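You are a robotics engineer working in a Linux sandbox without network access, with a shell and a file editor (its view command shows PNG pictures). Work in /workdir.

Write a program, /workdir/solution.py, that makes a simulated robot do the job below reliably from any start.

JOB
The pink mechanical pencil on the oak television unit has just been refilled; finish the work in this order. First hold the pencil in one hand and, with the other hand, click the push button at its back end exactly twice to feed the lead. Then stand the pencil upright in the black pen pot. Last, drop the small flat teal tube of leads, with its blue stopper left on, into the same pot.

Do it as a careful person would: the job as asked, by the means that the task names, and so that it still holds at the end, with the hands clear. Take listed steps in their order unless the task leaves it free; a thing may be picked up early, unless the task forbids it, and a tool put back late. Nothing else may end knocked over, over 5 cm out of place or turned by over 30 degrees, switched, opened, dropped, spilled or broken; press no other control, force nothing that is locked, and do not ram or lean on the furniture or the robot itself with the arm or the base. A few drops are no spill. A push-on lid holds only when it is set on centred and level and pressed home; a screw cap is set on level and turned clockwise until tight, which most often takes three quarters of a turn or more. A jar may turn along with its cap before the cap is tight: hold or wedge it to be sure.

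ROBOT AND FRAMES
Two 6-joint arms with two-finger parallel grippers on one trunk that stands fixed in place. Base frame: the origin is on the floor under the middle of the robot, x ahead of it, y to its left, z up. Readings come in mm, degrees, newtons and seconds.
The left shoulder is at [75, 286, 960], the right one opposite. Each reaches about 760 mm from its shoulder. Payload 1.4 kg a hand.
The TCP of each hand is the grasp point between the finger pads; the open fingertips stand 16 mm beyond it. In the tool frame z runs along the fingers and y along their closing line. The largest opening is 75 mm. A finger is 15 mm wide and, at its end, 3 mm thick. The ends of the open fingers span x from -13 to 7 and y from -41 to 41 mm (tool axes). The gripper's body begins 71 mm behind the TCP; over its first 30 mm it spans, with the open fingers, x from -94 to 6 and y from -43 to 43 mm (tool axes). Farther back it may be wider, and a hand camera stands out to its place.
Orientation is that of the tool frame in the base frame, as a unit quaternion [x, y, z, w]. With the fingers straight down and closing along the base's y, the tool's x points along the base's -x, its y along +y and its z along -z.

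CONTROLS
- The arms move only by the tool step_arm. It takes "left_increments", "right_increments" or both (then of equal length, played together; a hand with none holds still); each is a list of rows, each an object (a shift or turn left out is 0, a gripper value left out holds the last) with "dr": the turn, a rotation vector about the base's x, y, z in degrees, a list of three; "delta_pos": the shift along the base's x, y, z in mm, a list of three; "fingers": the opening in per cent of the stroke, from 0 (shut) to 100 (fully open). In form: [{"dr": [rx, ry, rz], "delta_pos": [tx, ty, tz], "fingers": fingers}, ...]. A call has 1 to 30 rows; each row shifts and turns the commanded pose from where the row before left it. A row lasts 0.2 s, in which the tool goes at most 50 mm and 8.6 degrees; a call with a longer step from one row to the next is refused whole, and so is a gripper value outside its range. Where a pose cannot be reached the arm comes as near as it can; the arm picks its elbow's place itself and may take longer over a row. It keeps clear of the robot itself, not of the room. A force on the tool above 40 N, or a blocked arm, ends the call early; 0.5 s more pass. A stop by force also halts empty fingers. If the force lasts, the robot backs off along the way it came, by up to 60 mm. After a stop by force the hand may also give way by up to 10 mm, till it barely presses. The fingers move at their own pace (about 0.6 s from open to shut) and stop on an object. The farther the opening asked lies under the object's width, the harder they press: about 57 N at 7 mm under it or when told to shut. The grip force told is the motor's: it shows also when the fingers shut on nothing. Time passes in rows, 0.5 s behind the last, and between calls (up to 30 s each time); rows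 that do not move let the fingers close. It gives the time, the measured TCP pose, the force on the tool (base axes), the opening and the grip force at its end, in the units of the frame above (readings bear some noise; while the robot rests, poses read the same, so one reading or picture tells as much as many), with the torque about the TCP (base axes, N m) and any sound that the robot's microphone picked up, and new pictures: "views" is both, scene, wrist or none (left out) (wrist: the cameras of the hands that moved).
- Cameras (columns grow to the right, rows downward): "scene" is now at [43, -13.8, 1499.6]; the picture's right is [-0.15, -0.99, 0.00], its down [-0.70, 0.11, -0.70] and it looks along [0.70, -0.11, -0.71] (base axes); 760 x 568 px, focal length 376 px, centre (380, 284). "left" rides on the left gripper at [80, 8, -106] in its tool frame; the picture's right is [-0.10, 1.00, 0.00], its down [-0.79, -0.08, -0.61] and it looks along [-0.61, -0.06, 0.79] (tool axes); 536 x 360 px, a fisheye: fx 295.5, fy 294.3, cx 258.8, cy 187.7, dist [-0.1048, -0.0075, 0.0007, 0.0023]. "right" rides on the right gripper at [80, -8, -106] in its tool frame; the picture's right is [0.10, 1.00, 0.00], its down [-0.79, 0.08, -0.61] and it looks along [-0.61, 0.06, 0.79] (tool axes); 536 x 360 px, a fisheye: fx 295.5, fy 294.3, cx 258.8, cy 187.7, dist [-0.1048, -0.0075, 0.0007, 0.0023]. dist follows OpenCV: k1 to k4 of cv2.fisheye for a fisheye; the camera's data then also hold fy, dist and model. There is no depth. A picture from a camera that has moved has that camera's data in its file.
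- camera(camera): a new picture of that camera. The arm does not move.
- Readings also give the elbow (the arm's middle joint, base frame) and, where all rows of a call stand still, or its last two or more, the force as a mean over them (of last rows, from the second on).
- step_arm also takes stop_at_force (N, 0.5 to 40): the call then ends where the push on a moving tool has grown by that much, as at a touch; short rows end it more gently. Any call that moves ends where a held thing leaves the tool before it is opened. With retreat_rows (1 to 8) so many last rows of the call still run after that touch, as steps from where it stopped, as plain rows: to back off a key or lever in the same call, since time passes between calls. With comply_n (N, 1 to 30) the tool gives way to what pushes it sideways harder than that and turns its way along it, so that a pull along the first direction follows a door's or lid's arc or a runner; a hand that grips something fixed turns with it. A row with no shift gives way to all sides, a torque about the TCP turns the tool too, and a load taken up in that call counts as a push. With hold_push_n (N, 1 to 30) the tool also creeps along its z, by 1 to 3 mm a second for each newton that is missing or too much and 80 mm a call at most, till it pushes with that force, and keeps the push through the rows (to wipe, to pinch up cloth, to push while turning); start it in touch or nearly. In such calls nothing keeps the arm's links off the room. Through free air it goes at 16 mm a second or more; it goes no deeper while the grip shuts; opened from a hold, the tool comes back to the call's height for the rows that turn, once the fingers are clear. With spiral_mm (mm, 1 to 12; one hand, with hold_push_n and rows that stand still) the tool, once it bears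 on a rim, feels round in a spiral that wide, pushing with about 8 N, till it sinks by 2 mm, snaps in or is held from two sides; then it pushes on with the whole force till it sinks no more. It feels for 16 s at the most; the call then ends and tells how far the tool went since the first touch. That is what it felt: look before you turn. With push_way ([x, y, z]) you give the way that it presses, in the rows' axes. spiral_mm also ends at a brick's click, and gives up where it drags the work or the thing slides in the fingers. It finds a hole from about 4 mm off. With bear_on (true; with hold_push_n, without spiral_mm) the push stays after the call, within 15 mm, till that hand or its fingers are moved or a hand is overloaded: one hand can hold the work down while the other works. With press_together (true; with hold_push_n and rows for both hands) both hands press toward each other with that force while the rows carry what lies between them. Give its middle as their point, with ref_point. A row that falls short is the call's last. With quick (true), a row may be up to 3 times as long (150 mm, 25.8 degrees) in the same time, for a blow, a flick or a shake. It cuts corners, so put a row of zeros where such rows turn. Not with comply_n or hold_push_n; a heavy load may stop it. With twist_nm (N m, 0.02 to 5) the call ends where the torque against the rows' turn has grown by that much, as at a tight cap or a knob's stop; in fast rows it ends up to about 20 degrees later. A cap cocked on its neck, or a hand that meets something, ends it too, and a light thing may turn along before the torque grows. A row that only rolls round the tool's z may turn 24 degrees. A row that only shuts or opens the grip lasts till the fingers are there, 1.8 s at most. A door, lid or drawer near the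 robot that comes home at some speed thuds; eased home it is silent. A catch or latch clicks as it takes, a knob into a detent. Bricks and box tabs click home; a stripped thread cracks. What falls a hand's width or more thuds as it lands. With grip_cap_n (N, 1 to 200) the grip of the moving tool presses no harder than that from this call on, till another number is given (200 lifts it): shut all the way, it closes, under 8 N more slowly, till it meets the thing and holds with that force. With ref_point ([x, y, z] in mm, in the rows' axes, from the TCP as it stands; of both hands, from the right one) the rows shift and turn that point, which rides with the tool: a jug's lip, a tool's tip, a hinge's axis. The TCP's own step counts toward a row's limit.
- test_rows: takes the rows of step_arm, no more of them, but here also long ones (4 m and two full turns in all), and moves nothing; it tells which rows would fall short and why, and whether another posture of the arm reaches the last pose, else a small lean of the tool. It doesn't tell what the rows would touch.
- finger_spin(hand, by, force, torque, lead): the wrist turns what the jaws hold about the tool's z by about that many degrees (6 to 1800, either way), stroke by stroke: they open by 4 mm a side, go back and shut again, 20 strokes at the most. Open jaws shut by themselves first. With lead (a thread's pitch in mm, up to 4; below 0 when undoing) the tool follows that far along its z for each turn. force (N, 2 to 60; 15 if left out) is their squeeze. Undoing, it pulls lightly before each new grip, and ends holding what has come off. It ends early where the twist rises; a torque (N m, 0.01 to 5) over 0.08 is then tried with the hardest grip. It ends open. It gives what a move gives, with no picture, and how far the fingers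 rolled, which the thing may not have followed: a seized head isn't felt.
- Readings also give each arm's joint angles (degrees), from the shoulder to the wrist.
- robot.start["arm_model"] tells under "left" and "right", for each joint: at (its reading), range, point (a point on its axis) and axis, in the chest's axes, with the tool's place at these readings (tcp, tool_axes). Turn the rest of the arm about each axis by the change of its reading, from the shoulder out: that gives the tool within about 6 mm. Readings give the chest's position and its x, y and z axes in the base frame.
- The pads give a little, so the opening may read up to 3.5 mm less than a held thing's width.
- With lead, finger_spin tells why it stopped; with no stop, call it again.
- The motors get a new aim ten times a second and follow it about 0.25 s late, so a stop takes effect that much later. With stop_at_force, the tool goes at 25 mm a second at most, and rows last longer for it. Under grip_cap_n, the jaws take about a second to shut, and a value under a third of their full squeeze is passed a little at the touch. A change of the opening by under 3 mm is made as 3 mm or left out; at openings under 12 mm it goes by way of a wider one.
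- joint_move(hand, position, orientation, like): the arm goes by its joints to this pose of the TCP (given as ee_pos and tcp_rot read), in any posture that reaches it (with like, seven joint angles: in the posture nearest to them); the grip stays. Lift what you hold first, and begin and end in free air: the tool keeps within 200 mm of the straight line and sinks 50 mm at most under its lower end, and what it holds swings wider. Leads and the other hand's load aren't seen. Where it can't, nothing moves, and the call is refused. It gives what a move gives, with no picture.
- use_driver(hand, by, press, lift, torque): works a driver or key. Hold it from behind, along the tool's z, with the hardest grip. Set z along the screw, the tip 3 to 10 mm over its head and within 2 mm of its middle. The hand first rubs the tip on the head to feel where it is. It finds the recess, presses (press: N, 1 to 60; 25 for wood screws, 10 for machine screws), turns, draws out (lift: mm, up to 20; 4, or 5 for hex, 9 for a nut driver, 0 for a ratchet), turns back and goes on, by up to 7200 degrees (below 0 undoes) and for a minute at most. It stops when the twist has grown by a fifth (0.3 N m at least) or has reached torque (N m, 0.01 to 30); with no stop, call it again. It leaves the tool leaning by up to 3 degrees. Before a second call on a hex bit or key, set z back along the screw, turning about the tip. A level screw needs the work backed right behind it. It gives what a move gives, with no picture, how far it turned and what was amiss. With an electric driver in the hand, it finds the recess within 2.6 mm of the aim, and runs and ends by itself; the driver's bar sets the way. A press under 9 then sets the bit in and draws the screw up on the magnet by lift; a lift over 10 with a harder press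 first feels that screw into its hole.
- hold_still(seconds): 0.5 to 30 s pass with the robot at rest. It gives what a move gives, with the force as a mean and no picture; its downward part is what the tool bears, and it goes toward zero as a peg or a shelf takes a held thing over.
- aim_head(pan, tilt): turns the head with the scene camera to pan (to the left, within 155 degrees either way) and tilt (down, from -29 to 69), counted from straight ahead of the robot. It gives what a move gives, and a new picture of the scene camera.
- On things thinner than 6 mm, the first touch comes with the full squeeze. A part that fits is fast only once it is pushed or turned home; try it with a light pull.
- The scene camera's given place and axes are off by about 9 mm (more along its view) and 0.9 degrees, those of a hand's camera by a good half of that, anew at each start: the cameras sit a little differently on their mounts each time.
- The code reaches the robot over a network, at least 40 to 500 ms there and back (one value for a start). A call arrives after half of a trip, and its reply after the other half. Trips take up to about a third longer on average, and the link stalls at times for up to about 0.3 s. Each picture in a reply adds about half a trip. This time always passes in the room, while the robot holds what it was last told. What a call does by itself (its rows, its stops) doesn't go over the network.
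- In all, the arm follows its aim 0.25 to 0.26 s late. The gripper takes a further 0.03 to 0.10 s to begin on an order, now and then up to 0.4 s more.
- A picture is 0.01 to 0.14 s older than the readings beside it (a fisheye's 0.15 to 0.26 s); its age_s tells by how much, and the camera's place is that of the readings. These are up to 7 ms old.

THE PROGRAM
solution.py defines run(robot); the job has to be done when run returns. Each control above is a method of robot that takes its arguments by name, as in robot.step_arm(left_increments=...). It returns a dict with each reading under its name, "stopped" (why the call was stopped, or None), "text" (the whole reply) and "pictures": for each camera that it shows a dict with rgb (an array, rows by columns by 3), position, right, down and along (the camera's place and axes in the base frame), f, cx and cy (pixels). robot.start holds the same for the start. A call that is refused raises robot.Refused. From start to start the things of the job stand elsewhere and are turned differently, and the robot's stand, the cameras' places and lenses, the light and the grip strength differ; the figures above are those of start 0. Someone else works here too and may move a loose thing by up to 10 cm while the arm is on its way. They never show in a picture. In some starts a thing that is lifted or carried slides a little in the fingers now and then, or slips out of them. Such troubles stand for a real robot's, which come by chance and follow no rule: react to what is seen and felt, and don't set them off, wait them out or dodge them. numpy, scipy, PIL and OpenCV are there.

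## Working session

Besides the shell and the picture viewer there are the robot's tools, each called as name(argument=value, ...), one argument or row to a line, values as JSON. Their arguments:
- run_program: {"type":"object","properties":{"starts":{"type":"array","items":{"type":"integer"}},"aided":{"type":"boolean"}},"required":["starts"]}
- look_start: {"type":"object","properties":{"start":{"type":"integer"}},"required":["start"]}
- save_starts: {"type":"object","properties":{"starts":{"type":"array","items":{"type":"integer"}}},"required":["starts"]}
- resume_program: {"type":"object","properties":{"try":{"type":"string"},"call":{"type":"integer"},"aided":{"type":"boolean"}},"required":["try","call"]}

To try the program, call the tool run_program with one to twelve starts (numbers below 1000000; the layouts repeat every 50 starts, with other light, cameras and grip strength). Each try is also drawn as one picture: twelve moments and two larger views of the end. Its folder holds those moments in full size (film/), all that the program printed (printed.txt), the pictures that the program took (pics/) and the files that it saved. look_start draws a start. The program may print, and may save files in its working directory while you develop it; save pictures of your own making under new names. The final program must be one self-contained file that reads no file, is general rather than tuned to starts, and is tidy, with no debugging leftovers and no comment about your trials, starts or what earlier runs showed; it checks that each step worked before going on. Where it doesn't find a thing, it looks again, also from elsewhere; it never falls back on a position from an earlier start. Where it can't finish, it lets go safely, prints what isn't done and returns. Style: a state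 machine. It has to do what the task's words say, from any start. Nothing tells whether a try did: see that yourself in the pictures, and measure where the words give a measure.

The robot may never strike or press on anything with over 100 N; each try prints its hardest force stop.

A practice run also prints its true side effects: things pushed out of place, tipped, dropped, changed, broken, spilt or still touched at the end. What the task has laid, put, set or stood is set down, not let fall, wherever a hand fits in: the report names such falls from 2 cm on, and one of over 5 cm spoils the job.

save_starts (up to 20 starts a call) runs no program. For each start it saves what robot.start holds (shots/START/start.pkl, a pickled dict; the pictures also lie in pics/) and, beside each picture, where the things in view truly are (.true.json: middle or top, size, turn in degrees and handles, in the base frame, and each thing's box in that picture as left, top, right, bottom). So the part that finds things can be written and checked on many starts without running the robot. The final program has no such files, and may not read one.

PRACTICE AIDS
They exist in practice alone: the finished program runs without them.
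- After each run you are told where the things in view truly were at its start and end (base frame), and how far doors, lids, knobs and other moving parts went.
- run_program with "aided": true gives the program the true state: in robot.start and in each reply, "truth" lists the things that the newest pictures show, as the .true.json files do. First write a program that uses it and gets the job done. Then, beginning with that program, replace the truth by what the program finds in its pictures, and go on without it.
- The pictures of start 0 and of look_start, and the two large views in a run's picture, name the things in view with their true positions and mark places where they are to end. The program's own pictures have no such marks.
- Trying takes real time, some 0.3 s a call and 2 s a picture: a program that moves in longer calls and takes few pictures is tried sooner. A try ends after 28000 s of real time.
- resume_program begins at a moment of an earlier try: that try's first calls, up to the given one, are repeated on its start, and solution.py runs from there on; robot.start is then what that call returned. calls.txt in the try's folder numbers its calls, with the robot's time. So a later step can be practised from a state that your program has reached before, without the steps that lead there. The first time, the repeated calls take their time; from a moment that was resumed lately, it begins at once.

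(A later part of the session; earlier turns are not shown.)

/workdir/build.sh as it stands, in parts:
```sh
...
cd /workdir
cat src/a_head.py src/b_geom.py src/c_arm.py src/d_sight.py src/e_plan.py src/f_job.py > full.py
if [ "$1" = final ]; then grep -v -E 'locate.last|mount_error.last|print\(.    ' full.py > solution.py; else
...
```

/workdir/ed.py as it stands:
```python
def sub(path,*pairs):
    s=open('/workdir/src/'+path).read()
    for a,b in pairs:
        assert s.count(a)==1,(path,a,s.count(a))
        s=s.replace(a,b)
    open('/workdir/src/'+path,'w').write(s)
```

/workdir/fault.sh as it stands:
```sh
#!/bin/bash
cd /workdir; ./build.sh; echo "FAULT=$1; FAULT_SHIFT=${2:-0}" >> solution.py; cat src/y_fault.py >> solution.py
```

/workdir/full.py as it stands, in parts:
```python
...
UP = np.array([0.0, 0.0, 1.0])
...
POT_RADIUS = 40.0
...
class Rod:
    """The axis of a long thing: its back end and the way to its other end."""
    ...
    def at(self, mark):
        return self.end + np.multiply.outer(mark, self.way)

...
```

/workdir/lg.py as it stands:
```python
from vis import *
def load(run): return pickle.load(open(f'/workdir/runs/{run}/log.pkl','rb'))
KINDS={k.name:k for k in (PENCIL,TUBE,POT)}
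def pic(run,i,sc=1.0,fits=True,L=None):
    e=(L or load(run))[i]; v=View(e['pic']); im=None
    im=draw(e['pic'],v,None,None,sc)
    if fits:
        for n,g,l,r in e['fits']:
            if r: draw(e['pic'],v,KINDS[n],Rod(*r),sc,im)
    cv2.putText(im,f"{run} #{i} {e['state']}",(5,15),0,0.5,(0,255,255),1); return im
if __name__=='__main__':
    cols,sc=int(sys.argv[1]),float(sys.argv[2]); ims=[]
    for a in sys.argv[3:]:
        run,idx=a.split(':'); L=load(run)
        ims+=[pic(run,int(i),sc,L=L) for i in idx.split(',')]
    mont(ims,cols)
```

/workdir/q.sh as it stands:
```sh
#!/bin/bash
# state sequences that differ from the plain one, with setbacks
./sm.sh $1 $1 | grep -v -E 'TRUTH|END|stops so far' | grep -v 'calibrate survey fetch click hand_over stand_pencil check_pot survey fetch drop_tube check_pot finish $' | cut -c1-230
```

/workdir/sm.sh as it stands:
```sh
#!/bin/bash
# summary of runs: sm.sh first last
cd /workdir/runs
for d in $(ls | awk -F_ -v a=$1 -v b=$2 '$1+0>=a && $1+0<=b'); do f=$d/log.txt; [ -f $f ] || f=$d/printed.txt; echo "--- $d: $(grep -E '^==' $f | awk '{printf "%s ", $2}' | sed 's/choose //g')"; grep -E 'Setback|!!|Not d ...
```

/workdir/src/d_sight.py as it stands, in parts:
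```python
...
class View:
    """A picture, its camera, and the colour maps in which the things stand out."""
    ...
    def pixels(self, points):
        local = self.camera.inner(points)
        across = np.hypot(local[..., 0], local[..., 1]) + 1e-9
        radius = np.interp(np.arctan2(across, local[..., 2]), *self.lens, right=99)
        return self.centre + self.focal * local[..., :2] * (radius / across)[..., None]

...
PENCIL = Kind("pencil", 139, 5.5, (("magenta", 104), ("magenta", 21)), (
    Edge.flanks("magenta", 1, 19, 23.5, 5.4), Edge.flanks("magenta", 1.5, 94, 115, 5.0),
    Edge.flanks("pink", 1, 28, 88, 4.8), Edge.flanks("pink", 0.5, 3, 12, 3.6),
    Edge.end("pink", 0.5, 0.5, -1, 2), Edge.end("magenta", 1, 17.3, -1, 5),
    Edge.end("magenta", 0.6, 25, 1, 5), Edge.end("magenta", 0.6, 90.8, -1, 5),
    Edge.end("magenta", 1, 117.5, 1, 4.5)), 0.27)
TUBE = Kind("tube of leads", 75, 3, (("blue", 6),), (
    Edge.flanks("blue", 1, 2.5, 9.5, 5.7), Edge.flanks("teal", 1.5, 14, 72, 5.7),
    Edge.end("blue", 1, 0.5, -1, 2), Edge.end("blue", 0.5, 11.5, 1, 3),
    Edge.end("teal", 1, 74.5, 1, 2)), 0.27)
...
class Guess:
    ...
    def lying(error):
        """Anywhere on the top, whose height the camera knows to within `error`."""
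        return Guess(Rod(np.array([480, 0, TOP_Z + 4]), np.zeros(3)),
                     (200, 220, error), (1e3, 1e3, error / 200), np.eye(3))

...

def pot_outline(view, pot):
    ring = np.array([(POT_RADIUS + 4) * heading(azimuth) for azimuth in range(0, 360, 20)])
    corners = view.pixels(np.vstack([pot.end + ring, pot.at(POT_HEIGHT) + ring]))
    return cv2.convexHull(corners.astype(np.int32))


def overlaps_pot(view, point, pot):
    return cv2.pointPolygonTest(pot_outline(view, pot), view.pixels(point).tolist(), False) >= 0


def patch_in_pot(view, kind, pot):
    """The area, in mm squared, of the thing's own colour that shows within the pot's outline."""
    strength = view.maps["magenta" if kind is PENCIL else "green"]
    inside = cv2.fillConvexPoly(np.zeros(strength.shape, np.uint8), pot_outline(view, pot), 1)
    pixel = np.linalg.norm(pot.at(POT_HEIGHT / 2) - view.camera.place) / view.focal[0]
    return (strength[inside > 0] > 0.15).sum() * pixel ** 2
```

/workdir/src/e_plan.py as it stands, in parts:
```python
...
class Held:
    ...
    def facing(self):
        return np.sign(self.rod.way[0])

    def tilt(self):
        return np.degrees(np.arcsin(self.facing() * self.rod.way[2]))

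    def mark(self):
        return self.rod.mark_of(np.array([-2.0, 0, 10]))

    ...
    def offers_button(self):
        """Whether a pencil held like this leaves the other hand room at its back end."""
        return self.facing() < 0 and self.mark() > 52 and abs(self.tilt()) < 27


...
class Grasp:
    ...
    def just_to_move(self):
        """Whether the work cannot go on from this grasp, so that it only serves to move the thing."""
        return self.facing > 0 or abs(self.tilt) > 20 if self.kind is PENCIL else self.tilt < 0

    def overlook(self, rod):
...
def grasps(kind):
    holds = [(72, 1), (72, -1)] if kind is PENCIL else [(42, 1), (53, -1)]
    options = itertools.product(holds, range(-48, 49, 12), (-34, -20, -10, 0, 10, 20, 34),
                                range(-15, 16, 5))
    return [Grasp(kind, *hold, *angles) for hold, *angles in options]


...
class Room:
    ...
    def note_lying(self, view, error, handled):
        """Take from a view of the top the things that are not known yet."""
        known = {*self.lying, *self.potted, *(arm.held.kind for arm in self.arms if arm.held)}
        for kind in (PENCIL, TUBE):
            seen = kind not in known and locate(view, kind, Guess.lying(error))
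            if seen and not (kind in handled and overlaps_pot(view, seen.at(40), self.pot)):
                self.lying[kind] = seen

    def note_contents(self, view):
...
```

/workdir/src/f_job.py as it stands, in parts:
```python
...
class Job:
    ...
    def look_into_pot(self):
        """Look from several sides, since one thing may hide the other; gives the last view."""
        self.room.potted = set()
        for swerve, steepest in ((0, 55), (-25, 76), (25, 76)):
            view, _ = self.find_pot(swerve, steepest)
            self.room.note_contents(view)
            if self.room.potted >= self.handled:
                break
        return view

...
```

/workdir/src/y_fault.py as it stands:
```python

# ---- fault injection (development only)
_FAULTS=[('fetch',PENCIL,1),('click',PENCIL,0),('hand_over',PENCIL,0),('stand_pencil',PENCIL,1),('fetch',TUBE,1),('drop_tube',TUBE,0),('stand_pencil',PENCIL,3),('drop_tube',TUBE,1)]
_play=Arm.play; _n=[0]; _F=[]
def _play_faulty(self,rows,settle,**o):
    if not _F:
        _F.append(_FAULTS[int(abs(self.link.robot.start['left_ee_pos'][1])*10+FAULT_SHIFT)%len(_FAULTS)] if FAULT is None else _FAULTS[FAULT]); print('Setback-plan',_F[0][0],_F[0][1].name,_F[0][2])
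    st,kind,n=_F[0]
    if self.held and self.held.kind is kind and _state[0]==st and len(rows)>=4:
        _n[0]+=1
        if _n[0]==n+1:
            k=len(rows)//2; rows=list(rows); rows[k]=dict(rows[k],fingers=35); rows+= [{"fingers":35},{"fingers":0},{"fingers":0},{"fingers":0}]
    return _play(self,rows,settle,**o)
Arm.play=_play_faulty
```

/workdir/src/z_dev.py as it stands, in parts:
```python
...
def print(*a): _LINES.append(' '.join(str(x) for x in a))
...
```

run_program(
  starts=[202,209,211,213,210,203,205,201],
  aided=true,
)

```text
start 202: the program ran to its end; ended at 338 s after 163 calls; force stops 0; side effects: none; picture: runs/036_start202/film.png
truly, at the start (base frame, mm): mechanical pencil middle [500.0, -111.0, 716.0], turned 0.0 degrees; pen pot middle [576.0, 231.0, 759.0], turned 84.0 degrees; lead tube middle [500.0, 64.0, 713.0], turned 0.0 degrees
truly, at the end (base frame, mm): mechanical pencil middle [585.0, 257.0, 774.0], turned 147.0 degrees; pink pencil button middle [588.0, 269.0, 840.0], slid to -0.0 (shut 0.0, open 3.0); pen pot middle [582.0, 233.0, 759.0], turned 86.0 degrees; lead tube middle [583.0, 231.0, 734.0], turned -102.0 degrees; pen middle [400.0, 800.0, 715.0], turned -90.0 degrees; lead tube cap middle [553.0, 237.0, 719.0], turned -102.0 degrees; pen middle [500.0, 800.0, 715.0], turned -90.0 degrees; top grey drawer middle [471.0, 690.0, 549.0], slid to 0.0 (shut 0.0, open 400.0)
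truly, parts that move: top grey drawer slides from 0 (shut) to 400 (open) mm: 0 at the start, 0 to 0 on the way, 0 at the end; pink pencil button slides from 0 (shut) to 3 (open) mm: -0 at the start, -0 to 3 on the way, -0 at the end; wood door turns from 0 (shut) to 100 (open) degrees: 0 at the start, 0 to 0 on the way, 0 at the end
Setback-plan fetch pencil 1
Setback: the pencil slipped out of the right hand.
The job is done.
END t 338.0 click click

start 209: the program ran to its end; ended at 322 s after 164 calls; force stops 0; side effects: none; picture: runs/036_start209/film.png
truly, at the start (base frame, mm): mechanical pencil middle [500.0, -111.0, 716.0], turned 0.0 degrees; pen pot middle [601.0, 265.0, 759.0], turned 91.0 degrees; lead tube middle [500.0, 64.0, 713.0], turned 0.0 degrees
truly, at the end (base frame, mm): mechanical pencil middle [608.0, 290.0, 773.0], turned 145.0 degrees; pink pencil button middle [615.0, 302.0, 840.0], slid to -0.0 (shut 0.0, open 3.0); pen pot middle [603.0, 266.0, 759.0], turned 92.0 degrees; lead tube middle [604.0, 264.0, 732.0], turned -103.0 degrees; lead tube cap middle [573.0, 270.0, 719.0], turned -103.0 degrees; pen middle [400.0, 800.0, 715.0], turned -90.0 degrees; pen middle [500.0, 800.0, 715.0], turned -90.0 degrees; top grey drawer middle [471.0, 690.0, 549.0], slid to 0.0 (shut 0.0, open 400.0)
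truly, parts that move: top grey drawer slides from 0 (shut) to 400 (open) mm: 0 at the start, 0 to 0 on the way, 0 at the end; pink pencil button slides from 0 (shut) to 3 (open) mm: -0 at the start, -0 to 3 on the way, -0 at the end; wood door turns from 0 (shut) to 100 (open) degrees: 0 at the start, 0 to 0 on the way, 0 at the end
Setback-plan click pencil 0
Setback: the pencil slipped out of the right hand.
The job is done.
END t 321.5 thud click click

start 211: the program ran to its end; ended at 324 s after 161 calls; force stops 0; side effects: none; picture: runs/036_start211/film.png
truly, at the start (base frame, mm): mechanical pencil middle [500.0, -161.0, 716.0], turned 0.0 degrees; pen pot middle [638.0, 212.0, 759.0], turned -140.0 degrees; lead tube middle [500.0, 14.0, 713.0], turned 0.0 degrees
truly, at the end (base frame, mm): mechanical pencil middle [649.0, 237.0, 774.0], turned 2.0 degrees; pink pencil button middle [650.0, 247.0, 841.0], slid to -0.0 (shut 0.0, open 3.0); pen pot middle [640.0, 212.0, 759.0], turned -140.0 degrees; lead tube middle [642.0, 209.0, 733.0], turned -94.0 degrees; pen middle [400.0, 750.0, 715.0], turned -90.0 degrees; pen middle [500.0, 750.0, 715.0], turned -90.0 degrees; top grey drawer middle [471.0, 640.0, 549.0], slid to 0.0 (shut 0.0, open 400.0); lead tube cap middle [610.0, 210.0, 719.0], turned -94.0 degrees; eraser middle [550.0, 880.0, 716.0], turned -75.0 degrees
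truly, parts that move: top grey drawer slides from 0 (shut) to 400 (open) mm: 0 at the start, 0 to 0 on the way, 0 at the end; pink pencil button slides from 0 (shut) to 3 (open) mm: -0 at the start, -0 to 3 on the way, -0 at the end; wood door turns from 0 (shut) to 100 (open) degrees: 0 at the start, 0 to 0 on the way, 0 at the end
Setback-plan hand_over pencil 0
Setback: the pencil slipped out of the right hand.
The job is done.
END t 324.3 click click thud

start 213: the program ran to its end; ended at 240 s after 119 calls; force stops 0; side effects: none; picture: runs/036_start213/film.png
truly, at the start (base frame, mm): mechanical pencil middle [450.0, -61.0, 716.0], turned 0.0 degrees; pen pot middle [513.0, 303.0, 759.0], turned 22.0 degrees; lead tube middle [450.0, 115.0, 713.0], turned 0.0 degrees; lead tube cap middle [450.0, 80.0, 713.0], turned 0.0 degrees
truly, at the end (base frame, mm): mechanical pencil middle [453.0, 310.0, 716.0], turned -50.0 degrees; pink pencil button middle [505.0, 354.0, 715.0], slid to -0.0 (shut 0.0, open 3.0); pen pot middle [513.0, 303.0, 759.0], turned 22.0 degrees; lead tube middle [515.0, 304.0, 734.0], turned -76.0 degrees; lead tube cap middle [485.0, 296.0, 719.0], turned -76.0 degrees; pen middle [450.0, 850.0, 715.0], turned -90.0 degrees; top grey drawer middle [421.0, 740.0, 549.0], slid to 0.0 (shut 0.0, open 400.0)
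truly, parts that move: top grey drawer slides from 0 (shut) to 400 (open) mm: 0 at the start, 0 to 0 on the way, 0 at the end; pink pencil button slides from 0 (shut) to 3 (open) mm: -0 at the start, -0 to 3 on the way, -0 at the end; wood door turns from 0 (shut) to 100 (open) degrees: 0 at the start, 0 to 0 on the way, 0 at the end
Setback-plan stand_pencil pencil 1
Setback: the pencil slipped out of the left hand.
The job is done.
END t 239.6 click click thud

start 210: the program ran to its end; ended at 302 s after 160 calls; force stops 0; side effects: none; picture: runs/036_start210/film.png
truly, at the start (base frame, mm): mechanical pencil middle [500.0, -61.0, 716.0], turned 0.0 degrees; pen pot middle [560.0, 256.0, 759.0], turned 44.0 degrees; lead tube middle [500.0, 114.0, 713.0], turned 0.0 degrees
truly, at the end (base frame, mm): mechanical pencil middle [567.0, 282.0, 774.0], turned -178.0 degrees; pink pencil button middle [566.0, 296.0, 840.0], slid to -0.0 (shut 0.0, open 3.0); pen pot middle [569.0, 258.0, 759.0], turned 45.0 degrees; lead tube middle [569.0, 256.0, 732.0], turned 136.0 degrees; pen middle [500.0, 850.0, 715.0], turned -90.0 degrees; top grey drawer middle [471.0, 740.0, 549.0], slid to 0.0 (shut 0.0, open 400.0)
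truly, parts that move: top grey drawer slides from 0 (shut) to 400 (open) mm: 0 at the start, 0 to 0 on the way, 0 at the end; pink pencil button slides from 0 (shut) to 3 (open) mm: -0 at the start, -0 to 3 on the way, -0 at the end; wood door turns from 0 (shut) to 100 (open) degrees: 0 at the start, 0 to 0 on the way, 0 at the end
Setback-plan fetch tube of leads 1
Setback: the tube of leads slipped out of the left hand.
The job is done.
END t 301.7 click click

start 203: the program ran to its end; ended at 306 s after 165 calls; force stops 0; side effects: none; picture: runs/036_start203/film.png
truly, at the start (base frame, mm): mechanical pencil middle [500.0, -111.0, 716.0], turned 0.0 degrees; pen pot middle [602.0, 270.0, 759.0], turned -168.0 degrees; lead tube middle [500.0, 64.0, 713.0], turned 0.0 degrees
truly, at the end (base frame, mm): mechanical pencil middle [609.0, 300.0, 773.0], turned 164.0 degrees; pink pencil button middle [613.0, 316.0, 839.0], slid to -0.0 (shut 0.0, open 3.0); pen pot middle [606.0, 278.0, 759.0], turned -169.0 degrees; lead tube middle [622.0, 273.0, 751.0], turned -92.0 degrees; lead tube cap middle [606.0, 271.0, 721.0], turned -92.0 degrees; pen middle [400.0, 800.0, 715.0], turned -90.0 degrees; pen middle [500.0, 800.0, 715.0], turned -90.0 degrees; top grey drawer middle [471.0, 690.0, 549.0], slid to 0.0 (shut 0.0, open 400.0)
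truly, parts that move: top grey drawer slides from 0 (shut) to 400 (open) mm: 0 at the start, 0 to 0 on the way, 0 at the end; pink pencil button slides from 0 (shut) to 3 (open) mm: -0 at the start, -0 to 3 on the way, -0 at the end; wood door turns from 0 (shut) to 100 (open) degrees: 0 at the start, 0 to 0 on the way, 0 at the end
Setback-plan drop_tube tube of leads 0
Setback: the tube of leads slipped out of the left hand.
The job is done.
END t 305.6 click click thud, thud

start 205: the program ran to its end; ended at 233 s after 119 calls; force stops 0; side effects: none; picture: runs/036_start205/film.png
truly, at the start (base frame, mm): mechanical pencil middle [500.0, -111.0, 716.0], turned 0.0 degrees; pen pot middle [563.0, 200.0, 759.0], turned -148.0 degrees; lead tube middle [500.0, 64.0, 713.0], turned 0.0 degrees
truly, at the end (base frame, mm): mechanical pencil middle [564.0, 199.0, 764.0], turned 146.0 degrees; pink pencil button middle [576.0, 236.0, 820.0], slid to -0.0 (shut 0.0, open 3.0); pen pot middle [563.0, 200.0, 759.0], turned -148.0 degrees; lead tube middle [578.0, 175.0, 749.0], turned 66.0 degrees; pen middle [400.0, 800.0, 715.0], turned -90.0 degrees; pen middle [500.0, 800.0, 715.0], turned -90.0 degrees; lead tube cap middle [578.0, 175.0, 784.0], turned 66.0 degrees; top grey drawer middle [471.0, 690.0, 549.0], slid to 0.0 (shut 0.0, open 400.0)
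truly, parts that move: top grey drawer slides from 0 (shut) to 400 (open) mm: 0 at the start, 0 to 0 on the way, 0 at the end; pink pencil button slides from 0 (shut) to 3 (open) mm: -0 at the start, -0 to 3 on the way, -0 at the end; wood door turns from 0 (shut) to 100 (open) degrees: 0 at the start, 0 to 0 on the way, 0 at the end
Setback-plan stand_pencil pencil 3
Setback: the pencil slipped out of the left hand.
The job is done.
END t 233.0 click click thud

start 201: the program ran to its end; ended at 429 s after 209 calls; force stops 0; side effects: none; picture: runs/036_start201/film.png
truly, at the start (base frame, mm): mechanical pencil middle [450.0, -111.0, 716.0], turned 0.0 degrees; pen pot middle [584.0, 273.0, 759.0], turned -78.0 degrees; lead tube middle [450.0, 64.0, 713.0], turned 0.0 degrees; lead tube cap middle [450.0, 30.0, 713.0], turned 0.0 degrees
truly, at the end (base frame, mm): mechanical pencil middle [607.0, 297.0, 773.0], turned -173.0 degrees; pink pencil button middle [614.0, 312.0, 839.0], slid to -0.0 (shut 0.0, open 3.0); pen pot middle [603.0, 275.0, 759.0], turned -75.0 degrees; lead tube middle [617.0, 266.0, 750.0], turned -92.0 degrees; pen middle [450.0, 800.0, 715.0], turned -90.0 degrees; lead tube cap middle [600.0, 262.0, 721.0], turned -92.0 degrees; top grey drawer middle [421.0, 690.0, 549.0], slid to 0.0 (shut 0.0, open 400.0)
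truly, parts that move: top grey drawer slides from 0 (shut) to 400 (open) mm: 0 at the start, 0 to 0 on the way, 0 at the end; pink pencil button slides from 0 (shut) to 3 (open) mm: -0 at the start, -0 to 3 on the way, -0 at the end; wood door turns from 0 (shut) to 100 (open) degrees: 0 at the start, 0 to 0 on the way, 0 at the end
Setback-plan drop_tube tube of leads 1
Setback: the tube of leads slipped out of the left hand.
The job is done.
END t 429.2 click click thud
```

```bash
cd /workdir && ./q.sh 36 | grep -e '---' | sed 's/calibrate survey //'; awk '/Setback: the pencil/,/== fetch/' runs/036_start213/log.txt | grep -E 'see#|patch|==' | cut -c1-170; python3 lg.py 2 1.2 036_start213:$(awk '/Setback: the pencil/,/== fetch/' runs/036_start213/log.txt | grep -o 'see#[0-9]*' | cut -c5- | uniq | head -2 | paste -sd,)
```

```text
--- 036_start201: fetch click hand_over stand_pencil check_pot survey fetch drop_tube recover survey fetch put_back survey fetch drop_tube check_pot finish 
--- 036_start202: fetch recover survey fetch click hand_over stand_pencil check_pot survey fetch drop_tube check_pot finish 
--- 036_start203: fetch click hand_over stand_pencil check_pot survey fetch drop_tube recover survey fetch drop_tube check_pot finish 
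--- 036_start205: fetch click hand_over stand_pencil recover survey fetch drop_tube check_pot finish 
--- 036_start209: fetch click recover survey fetch click hand_over stand_pencil check_pot survey fetch drop_tube check_pot finish 
--- 036_start210: fetch click hand_over stand_pencil check_pot survey fetch recover survey fetch drop_tube check_pot finish 
--- 036_start211: fetch click hand_over recover survey fetch hand_over stand_pencil check_pot survey fetch drop_tube check_pot finish 
--- 036_start213: fetch click hand_over stand_pencil recover survey fetch drop_tube check_pot finish 
== recover t=153.6 clicks 2
== survey t=160.8 clicks 2
    see#23 scene pen pot [48 48 48 48 48 48] end [508.8 301.8 805.5] way [   2    1 -100] err [-3.3 -0.9 -2.5]
    see#23 scene pencil [48 34 32 28 26 25] end [509.7 357.7 712.7] way [-77 -64   1] err [-3.4 -2.  -2.6]
    see#23 scene tube of leads [48 24 24 24 23 23] end [449.3  73.8 713.1] way [  0 100   0] err [-0.9 -1.7 -0. ]
    see#24 left pen pot [61 61 61 61 61 61] end [516.9 297.5 810.5] way [   4   -1 -100] err [ 6.  -6.1  2.6] tool [-52.5  -1.9 136.9] [53 -1 85]
    see#24 left pencil [28 25 24 24 19 19] end [409.1 341.9 826.1] way [ 15 -44 -88] err [-32.   -2.8  41.3] tool [27.4 42.4 62.8] [ 37 -44  81]
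    patch#24 pencil 98
    patch#24 tube of leads 0
== choose t=171.6 clicks 2
== fetch t=171.6 clicks 2
```

View /workdir/v/a.png

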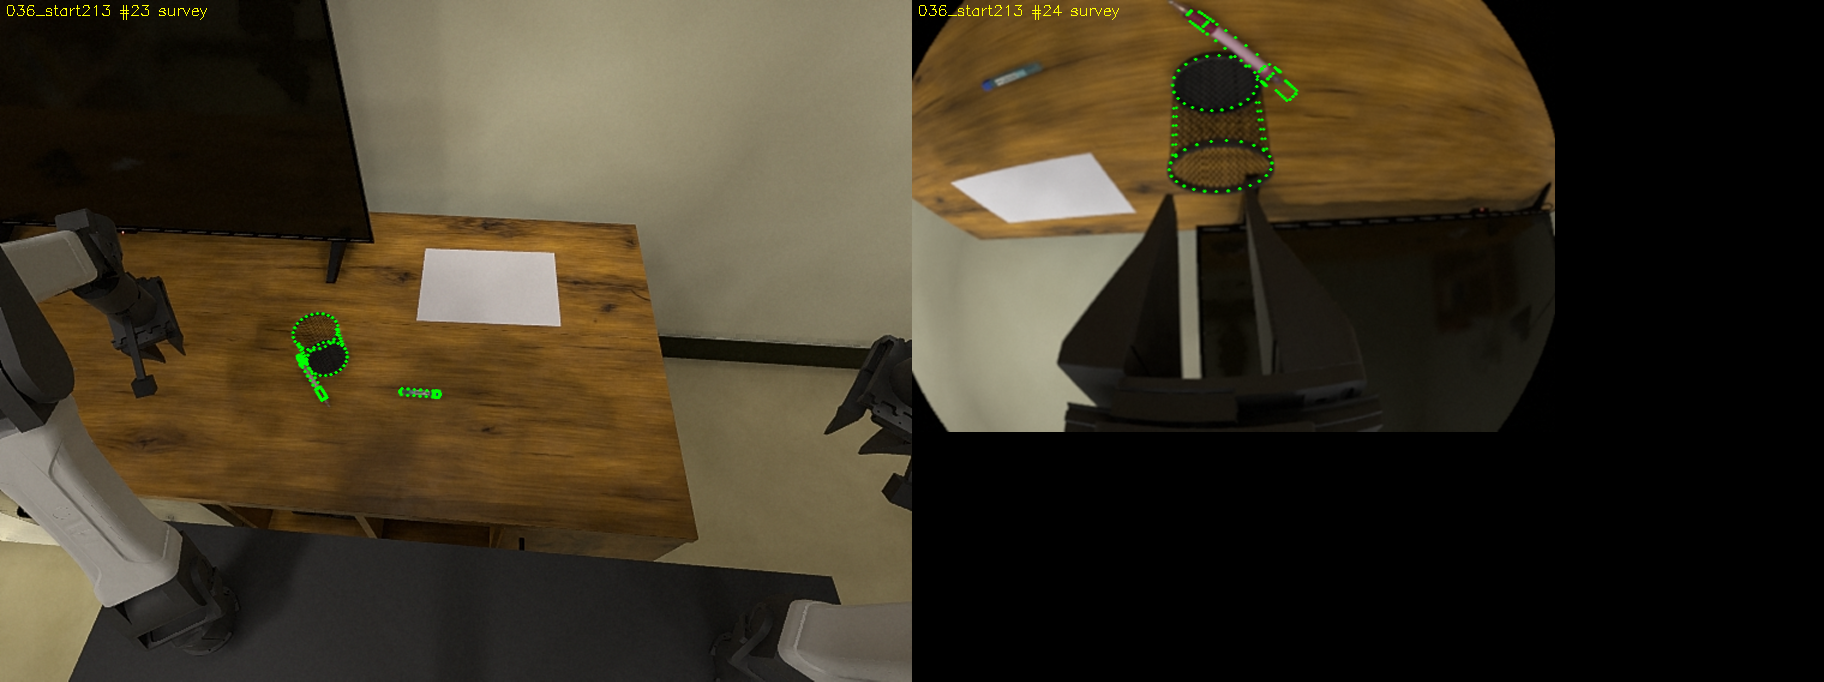

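```bash
cd /workdir && python3 - <<'P'
from ed import sub
sub('d_sight.py',
('''def pot_outline(view, pot):
    ring = np.array([(POT_RADIUS + 4) * heading''','''def pot_outline(view, pot, margin):
    ring = np.array([(POT_RADIUS + margin) * heading'''),
('''def overlaps_pot(view, point, pot):
    return cv2.pointPolygonTest(pot_outline(view, pot), view.pixels(point).tolist(), False) >= 0
''','''def overlaps_pot(view, points, pot):
    outline = pot_outline(view, pot, 4)
    return all(cv2.pointPolygonTest(outline, pixel, False) >= 0
               for pixel in view.pixels(points).tolist())
'''),
('''    inside = cv2.fillConvexPoly(np.zeros(strength.shape, np.uint8), pot_outline(view, pot), 1)
''','''    inside = cv2.fillConvexPoly(np.zeros(strength.shape, np.uint8), pot_outline(view, pot, -3), 1)
'''),
('corners.astype(np.int32)','corners.round().astype(np.int32)'))
sub('e_plan.py',
('''            if seen and not (kind in handled and overlaps_pot(view, seen.at(40), self.pot)):
                self.lying[kind] = seen
''','''            marks = kind.length * np.array([0.5, 0.8])
            if seen and not (kind in handled and overlaps_pot(view, seen.at(marks), self.pot)):
                self.lying[kind] = seen
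'''),
('''        return self.facing() < 0 and self.mark() > 52 and abs(self.tilt()) < 27
''','''        return self.facing() < 0 and 52 < self.mark() < 98 and abs(self.tilt()) < 27
'''),
('''        return self.facing > 0 or abs(self.tilt) > 20 if self.kind is PENCIL else self.tilt < 0
''','''        if self.kind is TUBE:
            return self.tilt < 0
        return self.facing > 0 or abs(self.tilt) > 20 or abs(self.mark - PENCIL.length / 2) > 10
'''),
('''    holds = [(72, 1), (72, -1)] if kind is PENCIL else [(42, 1), (53, -1)]
''','''    holds = itertools.product((72, 38, 108), (1, -1)) if kind is PENCIL else [(42, 1), (53, -1)]
'''))
sub('f_job.py',
('''        for swerve, steepest in ((0, 55), (-25, 76), (25, 76)):
''','''        steep = [(-25, 76), (25, 76)]   # these tell a dropped thing behind the mesh from one in it
        for swerve, steepest in steep if self.setbacks_in_a_row else [(0, 55), *steep]:
'''))
P
cat > t23.py <<'P'
from lg import *
import glob,os
R={}
for d in sorted(glob.glob('/workdir/runs/03[12356]*/log.pkl')):
    run=d.split('/')[-2]
    for i,e in enumerate(load(run)):
        F={n:r for n,g,l,r in e['fits']}
        if e['state'] not in('check_pot','survey') or e['cam']!='left' or not F.get('pen pot'): continue
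        T=e['truth']; v=View(e['pic']); pot=Rod(F['pen pot'][0],-UP)
        for k,n in ((PENCIL,'mechanical pencil'),(TUBE,'lead tube')):
            ins=np.linalg.norm((np.array(T[n]['centre'])-T['pen pot']['centre'])[:2])<40
            R.setdefault((k.name,bool(ins)),[]).append(round(patch_in_pot(v,k,pot)))
for k,v in R.items(): print(k,len(v),sorted(v)[:8] if k[1] else sorted(v)[-8:])
P
python3 t23.py; ./fault.sh None
```

```text
('pencil', True) 88 [155, 168, 208, 210, 210, 213, 231, 238]
('tube of leads', False) 45 [0, 0, 0, 0, 0, 0, 1, 8]
('tube of leads', True) 45 [82, 105, 153, 167, 190, 191, 199, 202]
('pencil', False) 2 [58, 61]
1358 full.py
```

```bash
cd /workdir && ls && cat build.sh fault.sh && wc -l src/* && cat src/a_head.py src/b_geom.py src/c_arm.py
```

```text
__pycache__
base.py
base2.py
build.sh
cam.py
cfg.py
cfg2.py
cfg3.py
col.py
crop.py
e1.py
e2.py
e3.py
e4.py
e5.py
e6.py
ed.py
end.py
fault.sh
fr.py
full.py
jumps.py
kin.py
lean.py
lg.py
mg.py
mont.py
off.py
pics
q.sh
rel.py
runs
shots
show.py
sm.sh
solution.py
src
start0
t1.py
t10.py
t11.pkl
t11.py
t12.pkl
t12.py
t13.py
t14.py
t15.py
t16.py
t17.py
t18.py
t19.py
t2.py
t20.pkl
t20.py
t21.py
t22.py
t23.py
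t3.py
t4.py
t5.py
t6.py
t7.py
t8.py
t9.py
tab.py
v
vis.py
x1.py
x2.py
#!/bin/bash
cd /workdir
cat src/a_head.py src/b_geom.py src/c_arm.py src/d_sight.py src/e_plan.py src/f_job.py > full.py
if [ "$1" = final ]; then grep -v -E 'locate.last|mount_error.last|print\(.    ' full.py > solution.py; else
 (cat full.py; python3 - <<'P'
import re
s=open('/workdir/src/f_job.py').read(); s=s[s.index('# ---- the states'):]
print('STATES =',[n for n in re.findall(r'\n    def (\w+)\(self\):',s)])
P
 cat src/z_dev.py) > solution.py; fi
python3 -m py_compile solution.py && wc -l full.py
#!/bin/bash
cd /workdir; ./build.sh; echo "FAULT=$1; FAULT_SHIFT=${2:-0}" >> solution.py; cat src/y_fault.py >> solution.py
   31 src/a_head.py
  102 src/b_geom.py
  232 src/c_arm.py
  282 src/d_sight.py
  255 src/e_plan.py
  456 src/f_job.py
   14 src/y_fault.py
   80 src/z_dev.py
 1452 total
"""Click the pink pencil twice, stand it in the pen pot, then drop the tube of leads in too.

The right hand picks the pencil up and the left one clicks it with the side of its shut
fingers.  The left hand, which alone reaches the pot, then takes the pencil over and stands it
in, point down, and fetches the tube.  The joint readings are a few degrees off the truth, so
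every close approach is steered by the camera of the hand that makes it.

Lengths are in mm and angles in degrees.  Places along the pencil count from the end of its
button, places along the tube from the end of its stopper.
"""
import contextlib
import functools
import itertools
from dataclasses import dataclass

import cv2
import numpy as np
from scipy.spatial import cKDTree
from scipy.spatial.transform import Rotation

UP = np.array([0.0, 0.0, 1.0])
TOP_Z = 710.0            # height of the television unit; every grasp feels for it anew
POT_RADIUS = 40.0
POT_HEIGHT = 98.0
POT_FLOOR = 4.0
STROKE = 75.0            # widest opening of the fingers
EMPTY = 3.0              # fingers that have shut farther than this hold nothing
AJAR = 22.0              # how far the fingers open over the pot
LIGHT_GRIP, TUBE_GRIP, FULL_GRIP = 6, 25, 200       # limits of the fingers' force, in newtons
CAMERA = np.array([80.0, 0.0, -106.0])      # where a hand carries its camera
CLICKS = 2


# ---------------------------------------------------------------------------------- geometry

def unit(vector):
    vector = np.asarray(vector, float)
    return vector / np.maximum(np.linalg.norm(vector, axis=-1, keepdims=True), 1e-9)


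def turn(axis, degrees):
    """Rotation matrix about a unit axis."""
    x, y, z = axis
    cross = np.array([[0, -z, y], [z, 0, -x], [-y, x, 0]])
    angle = np.radians(degrees)
    return np.eye(3) + np.sin(angle) * cross + (1 - np.cos(angle)) * cross @ cross


def turn_vector(matrix):
    return Rotation.from_matrix(matrix).as_rotvec(degrees=True)


def heading(azimuth, elevation=0.0):
    a, e = np.radians([azimuth, elevation])
    return np.array([np.cos(e) * np.cos(a), np.cos(e) * np.sin(a), np.sin(e)])


def azimuth_of(vector):
    return np.degrees(np.arctan2(vector[1], vector[0]))


def angle_between(a, b):
    return np.degrees(np.arccos(np.clip(unit(a) @ unit(b), -1, 1)))


def axes_from(z, x):
    """Axes with z as given and x as near to the given one as can be."""
    z = unit(z)
    x = unit(x - z * np.dot(x, z))
    return np.column_stack([x, np.cross(z, x), z])


def aligning(own_way, way, fingers):
    """Tool axes that turn the tool's `own_way` into `way`, with z as near to `fingers` as can be."""
    return axes_from(way, fingers) @ axes_from(own_way, UP).T


@dataclass
class Pose:
    place: np.ndarray
    axes: np.ndarray

    @staticmethod
    def putting(local, at, axes):
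        """The pose with these axes that has its own point `local` at the place `at`."""
        return Pose(at - axes @ np.asarray(local, float), axes)

    def outer(self, local):
        return self.place + np.asarray(local, float) @ self.axes.T

    def inner(self, point):
        return (point - self.place) @ self.axes

    def shifted(self, by):
        return Pose(self.place + by, self.axes)

    def backed(self, distance):
        return self.shifted(-distance * self.axes[:, 2])

    def toward(self, other, share):
        step = Rotation.from_rotvec(share * turn_vector(other.axes @ self.axes.T), degrees=True)
        return Pose(self.place + share * (other.place - self.place), step.as_matrix() @ self.axes)


@dataclass
class Rod:
    """The axis of a long thing: its back end and the way to its other end."""
    end: np.ndarray
    way: np.ndarray

    @staticmethod
    def through(point, mark, way):
        return Rod(point - mark * way, way)

    def at(self, mark):
        return self.end + np.multiply.outer(mark, self.way)

    def mark_of(self, point):
        return (point - self.end) @ self.way

    def agrees(self, other, distance):
        """Whether the other rod points the same way and lies within this distance, from above."""
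        apart = np.linalg.norm((self.at(40) - other.at(40))[:2])
        return apart < distance and angle_between(self.way, other.way) < 15

    def shifted(self, by):
        return Rod(self.end + by, self.way)

    def into(self, pose):
        return Rod(pose.inner(self.end), self.way @ pose.axes)

    def out_of(self, pose):
        return Rod(pose.outer(self.end), pose.axes @ self.way)


# ------------------------------------------------------------------------------------- robot

class Trouble(Exception):
    """A step did not work; the job has to take stock before it goes on."""


class Link:
    """Passes calls to the robot, and keeps the newest readings and all sounds heard."""

    def __init__(self, robot):
        self.robot = robot
        self.readings = dict(robot.start)
        self.sounds = ""

    def call(self, control, **arguments):
        try:
            reply = getattr(self.robot, control)(**arguments)
        except self.robot.Refused as refusal:
            raise Trouble(f"{control} was refused: {refusal}") from refusal
        self.readings.update(reply)
        self.sounds += f" {reply.get('heard', '')}"
        return reply

    def clicks(self):
        return self.sounds.count("click")

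    def stopper_loose(self):
        return self.sounds.rfind("pop") > self.sounds.rfind("snap")

    def picture(self, camera):
        return self.call("camera", camera=camera)["pictures"][camera]


def box_points(*spans, step=16):
    ticks = [np.linspace(low, high, 2 + int(abs(high - low) / step)) for low, high in spans]
    return np.stack(np.meshgrid(*ticks), -1).reshape(-1, 3)


@functools.lru_cache(maxsize=None)
def hand_points(gap):
    """Points that outline the fingers, the gripper's body, the wrist and the camera."""
    parts = [box_points((-94, 6), (-45, 45), (-100, -68), step=25),
             box_points((-72, -14), (-30, 30), (-215, -100), step=30),
             box_points((-14, 65), (-6, 6), (-128, -114), step=25),
             box_points((65, 98), (-22, 22), (-130, -95), step=20)]
    for z, back, thickness in ((16, -11, 3), (4, -18, 5), (-10, -28, 9), (-28, -43, 14),
                               (-47, -60, 20)):
        parts += [[(x, side * (gap / 2 + thickness), z) for x in (back, back / 2, 7)]
                  for side in (-1, 1)]
    return np.vstack(parts)


class Arm:
    JOINTS = [0, 1, 3, 4, 5, 6]                             # the readings that are real joints
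    LAG = np.array([0.17, 0.62, 0.45, 0.38, 0.30, 0.33])    # how far each trails in friction
    WORKING = np.array([30.0, 50, 80, 20, 90, 0])

    def __init__(self, link, side):
        self.link, self.side = link, side
        start = link.robot.start
        model = start["arm_model"][side]
        chest = Pose(np.array(start["chest position"]), np.array(start["chest axes"]).T)
        self.zero = np.array(model["at"])[self.JOINTS]
        self.pivots = chest.outer(np.array(model["point"])[self.JOINTS])
        self.hinges = unit(np.array(model["axis"])[self.JOINTS]) @ chest.axes.T
        tool = np.array(model["tool_axes"])
        self.home = Pose(chest.outer(model["tcp"]), chest.axes @ axes_from(tool[2], tool[0]))
        self.limits = np.array(model["range"], float)[self.JOINTS]
        self.limits[2, 0] = 9           # a nearly straight elbow steers badly,
        self.limits[4] = 12, 168        # and so does a wrist that lies along its pitch axis
        self.aim = self.joints()        # the joint angles last commanded
        self.held = None                # what the fingers hold, a Held
        self.mount_error = np.zeros(3)  # from its camera's true place to the given one
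        self.offset = np.zeros(3)       # from where the survey saw a thing to where this hand did

    def pose(self):
        readings = self.link.readings
        return Pose(np.array(readings[f"{self.side}_ee_pos"], float),
                    Rotation.from_quat(readings[f"{self.side}_tcp_rot"]).as_matrix())

    def joints(self):
        read = np.array(self.link.readings[f"{self.side}_joint angles"])[self.JOINTS]
        solved = self.solve(self.pose(), read)
        return read if solved is None else solved

    def gap(self):
        return self.link.readings[f"{self.side}_finger_gap"]

    def chain(self, joints):
        """The tool's pose, and a point on the axis and the axis of every joint."""
        axes, shift, pivots, hinges = np.eye(3), np.zeros(3), [], []
        for pivot, hinge, angle in zip(self.pivots, self.hinges, joints - self.zero):
            pivots.append(axes @ pivot + shift)
            hinges.append(axes @ hinge)
            axes = axes @ turn(hinge, angle)
            shift = pivots[-1] - axes @ pivot
        tool = Pose(axes @ self.home.place + shift, axes @ self.home.axes)
        return tool, np.array(pivots), np.array(hinges)

    def forward(self, joints):
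        return self.chain(joints)[0]

    def solve(self, pose, seed=None):
        """Joint angles for a pose, or None where it is out of reach."""
        joints = np.array(self.WORKING if seed is None else seed, float)
        for _ in range(30):
            tool, pivots, hinges = self.chain(joints)
            miss = np.r_[pose.place - tool.place,
                         200 * np.radians(turn_vector(pose.axes @ tool.axes.T))]
            if np.linalg.norm(miss) < 0.05:
                return joints
            slope = np.vstack([np.cross(hinges, tool.place - pivots).T, 200 * hinges.T])
            step = np.degrees(np.linalg.solve(slope.T @ slope + 20 * np.eye(6), slope.T @ miss))
            joints = joints + step * min(1, 25 / np.abs(step).max())
            joints = np.clip(joints, self.limits[:, 0] - 10, self.limits[:, 1] + 10)
        return None

    def leeway(self, joints):
        """Degrees left to the nearest end of a joint's range."""
        if joints is None:
            return -np.inf
        return min((joints - self.limits[:, 0]).min(), (self.limits[:, 1] - joints).min())

    def outline(self, pose):
        """Points that outline the hand and what it holds."""
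        points = hand_points(round(self.gap()))
        if self.held:
            points = np.vstack([points, self.held.rod.at(np.linspace(0, self.held.kind.length, 8))])
        return pose.outer(points)

    def play(self, rows, settle, **options):
        rows = rows + [{"delta_pos": [0, 0, 0]}] * settle
        for first in range(0, len(rows), 30):
            options[f"{self.side}_increments"] = rows[first:first + 30]
            reply = self.link.call("step_arm", **options)
            if reply["stopped"]:
                self.link.call("hold_still", seconds=0.5)
                self.aim = self.joints()
                raise Trouble(f"the {self.side} arm was stopped: {reply['stopped']}")
        if self.held and self.gap() < EMPTY:
            raise Trouble(f"the {self.held.kind.name} slipped out of the {self.side} hand")

    def command(self, aims, opening=None, settle=2):
        """Send these joint angles as rows, one after the other."""
        poses = [self.forward(joints) for joints in [self.aim, *aims]]
        rows = []
        for before, after in zip(poses, poses[1:]):
            shift, twist = after.place - before.place, turn_vector(after.axes @ before.axes.T)
            parts = int(max(np.linalg.norm(shift) / 48, np.linalg.norm(twist) / 8.3)) + 1
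            rows += [{"delta_pos": (shift / parts).tolist(), "dr": (twist / parts).tolist()}] * parts
        if opening is not None:
            rows[0] = dict(rows[0], fingers=100 * opening / STROKE)
        self.aim = aims[-1]
        self.play(rows, settle)

    def follow(self, path, opening=None):
        """Go through free air along a path of joint angles, leading each joint by its lag."""
        lead = np.clip(self.aim - path[0], -self.LAG, self.LAG)
        aims = []
        for before, after in zip(path, path[1:]):
            lead = np.clip(lead + 12 * (after - before), -self.LAG, self.LAG)
            aims.append(after + lead)
        self.command(aims, opening)
        reached = self.joints()
        self.aim = np.clip(self.aim, reached - self.LAG - 0.4, reached + self.LAG + 0.4)

    def shares(self, length, angle, pace):
        """Shares of a way, row by row, that start and stop softly."""
        count = int(max(length / pace, 4.5 * angle / pace) + 3)
        return 0.5 - 0.5 * np.cos(np.linspace(0, np.pi, count + 1))

    def straight_path(self, goal, pace):
        start, path = self.pose(), [self.joints()]
        angle = np.linalg.norm(turn_vector(goal.axes @ start.axes.T))
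        for share in self.shares(np.linalg.norm(goal.place - start.place), angle, pace)[1:]:
            path.append(self.solve(start.toward(goal, share), path[-1]))
            if self.leeway(path[-1]) < 0:
                raise Trouble(f"the {self.side} arm cannot follow a straight line there")
        return path

    def slide(self, goal, pace=12, opening=None, within=3.0):
        """Go straight to a pose, and correct what friction has left over."""
        for _ in range(3):
            self.follow(self.straight_path(goal, pace), opening)
            if np.linalg.norm(self.pose().place - goal.place) < within:
                break

    def swing(self, goal, opening=None):
        """Go to a set of joint angles with all joints in step."""
        start = self.joints()
        poses = [self.forward(start + share * (goal - start)) for share in np.linspace(0, 1, 9)]
        length = sum(np.linalg.norm(b.place - a.place) for a, b in zip(poses, poses[1:]))
        angle = max(np.abs(goal - start).max(),
                    np.linalg.norm(turn_vector(poses[-1].axes @ poses[0].axes.T)))
        shares = self.shares(length, angle, 20 if self.held else 28)
        self.follow([start + share * (goal - start) for share in shares], opening)
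        if np.linalg.norm(self.pose().place - poses[-1].place) > 30:
            self.aim = self.joints()
            raise Trouble(f"the {self.side} arm did not get where it was sent")

    def push(self, by, pace=4, opening=None, settle=1):
        """Shift the commanded pose whatever is in the way; the soft joints make a light push."""
        start, aims = self.forward(self.aim), [self.aim]
        count = int(np.linalg.norm(by) / pace) + 1
        for step in range(1, count + 1):
            aims.append(self.solve(start.shifted(by * step / count), aims[-1]))
            if self.leeway(aims[-1]) < 0:
                raise Trouble(f"the {self.side} arm cannot push that far")
        self.command(aims[1:], opening, settle)

    def trailing(self):
        """How far the commanded place lies beyond the measured one."""
        return self.forward(self.aim).place - self.pose().place

    def slack(self):
        """How far the hand trails its command, by friction alone, on its way down."""
        joints = self.joints()
        lower = self.solve(self.pose().shifted(-3 * UP), joints)
        ahead = joints if lower is None else joints + self.LAG * np.sign(lower - joints)
        return max(self.forward(joints).place[2] - self.forward(ahead).place[2], 6)

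    def relax(self):
        """Stop pushing, so that the hand does not spring when it lets go."""
        self.command([self.joints()], settle=1)

    def set_fingers(self, opening, force=FULL_GRIP):
        self.play([{"fingers": 100 * opening / STROKE}], settle=3, grip_cap_n=force)

    def grips(self):
        return EMPTY < self.gap() < 15
```

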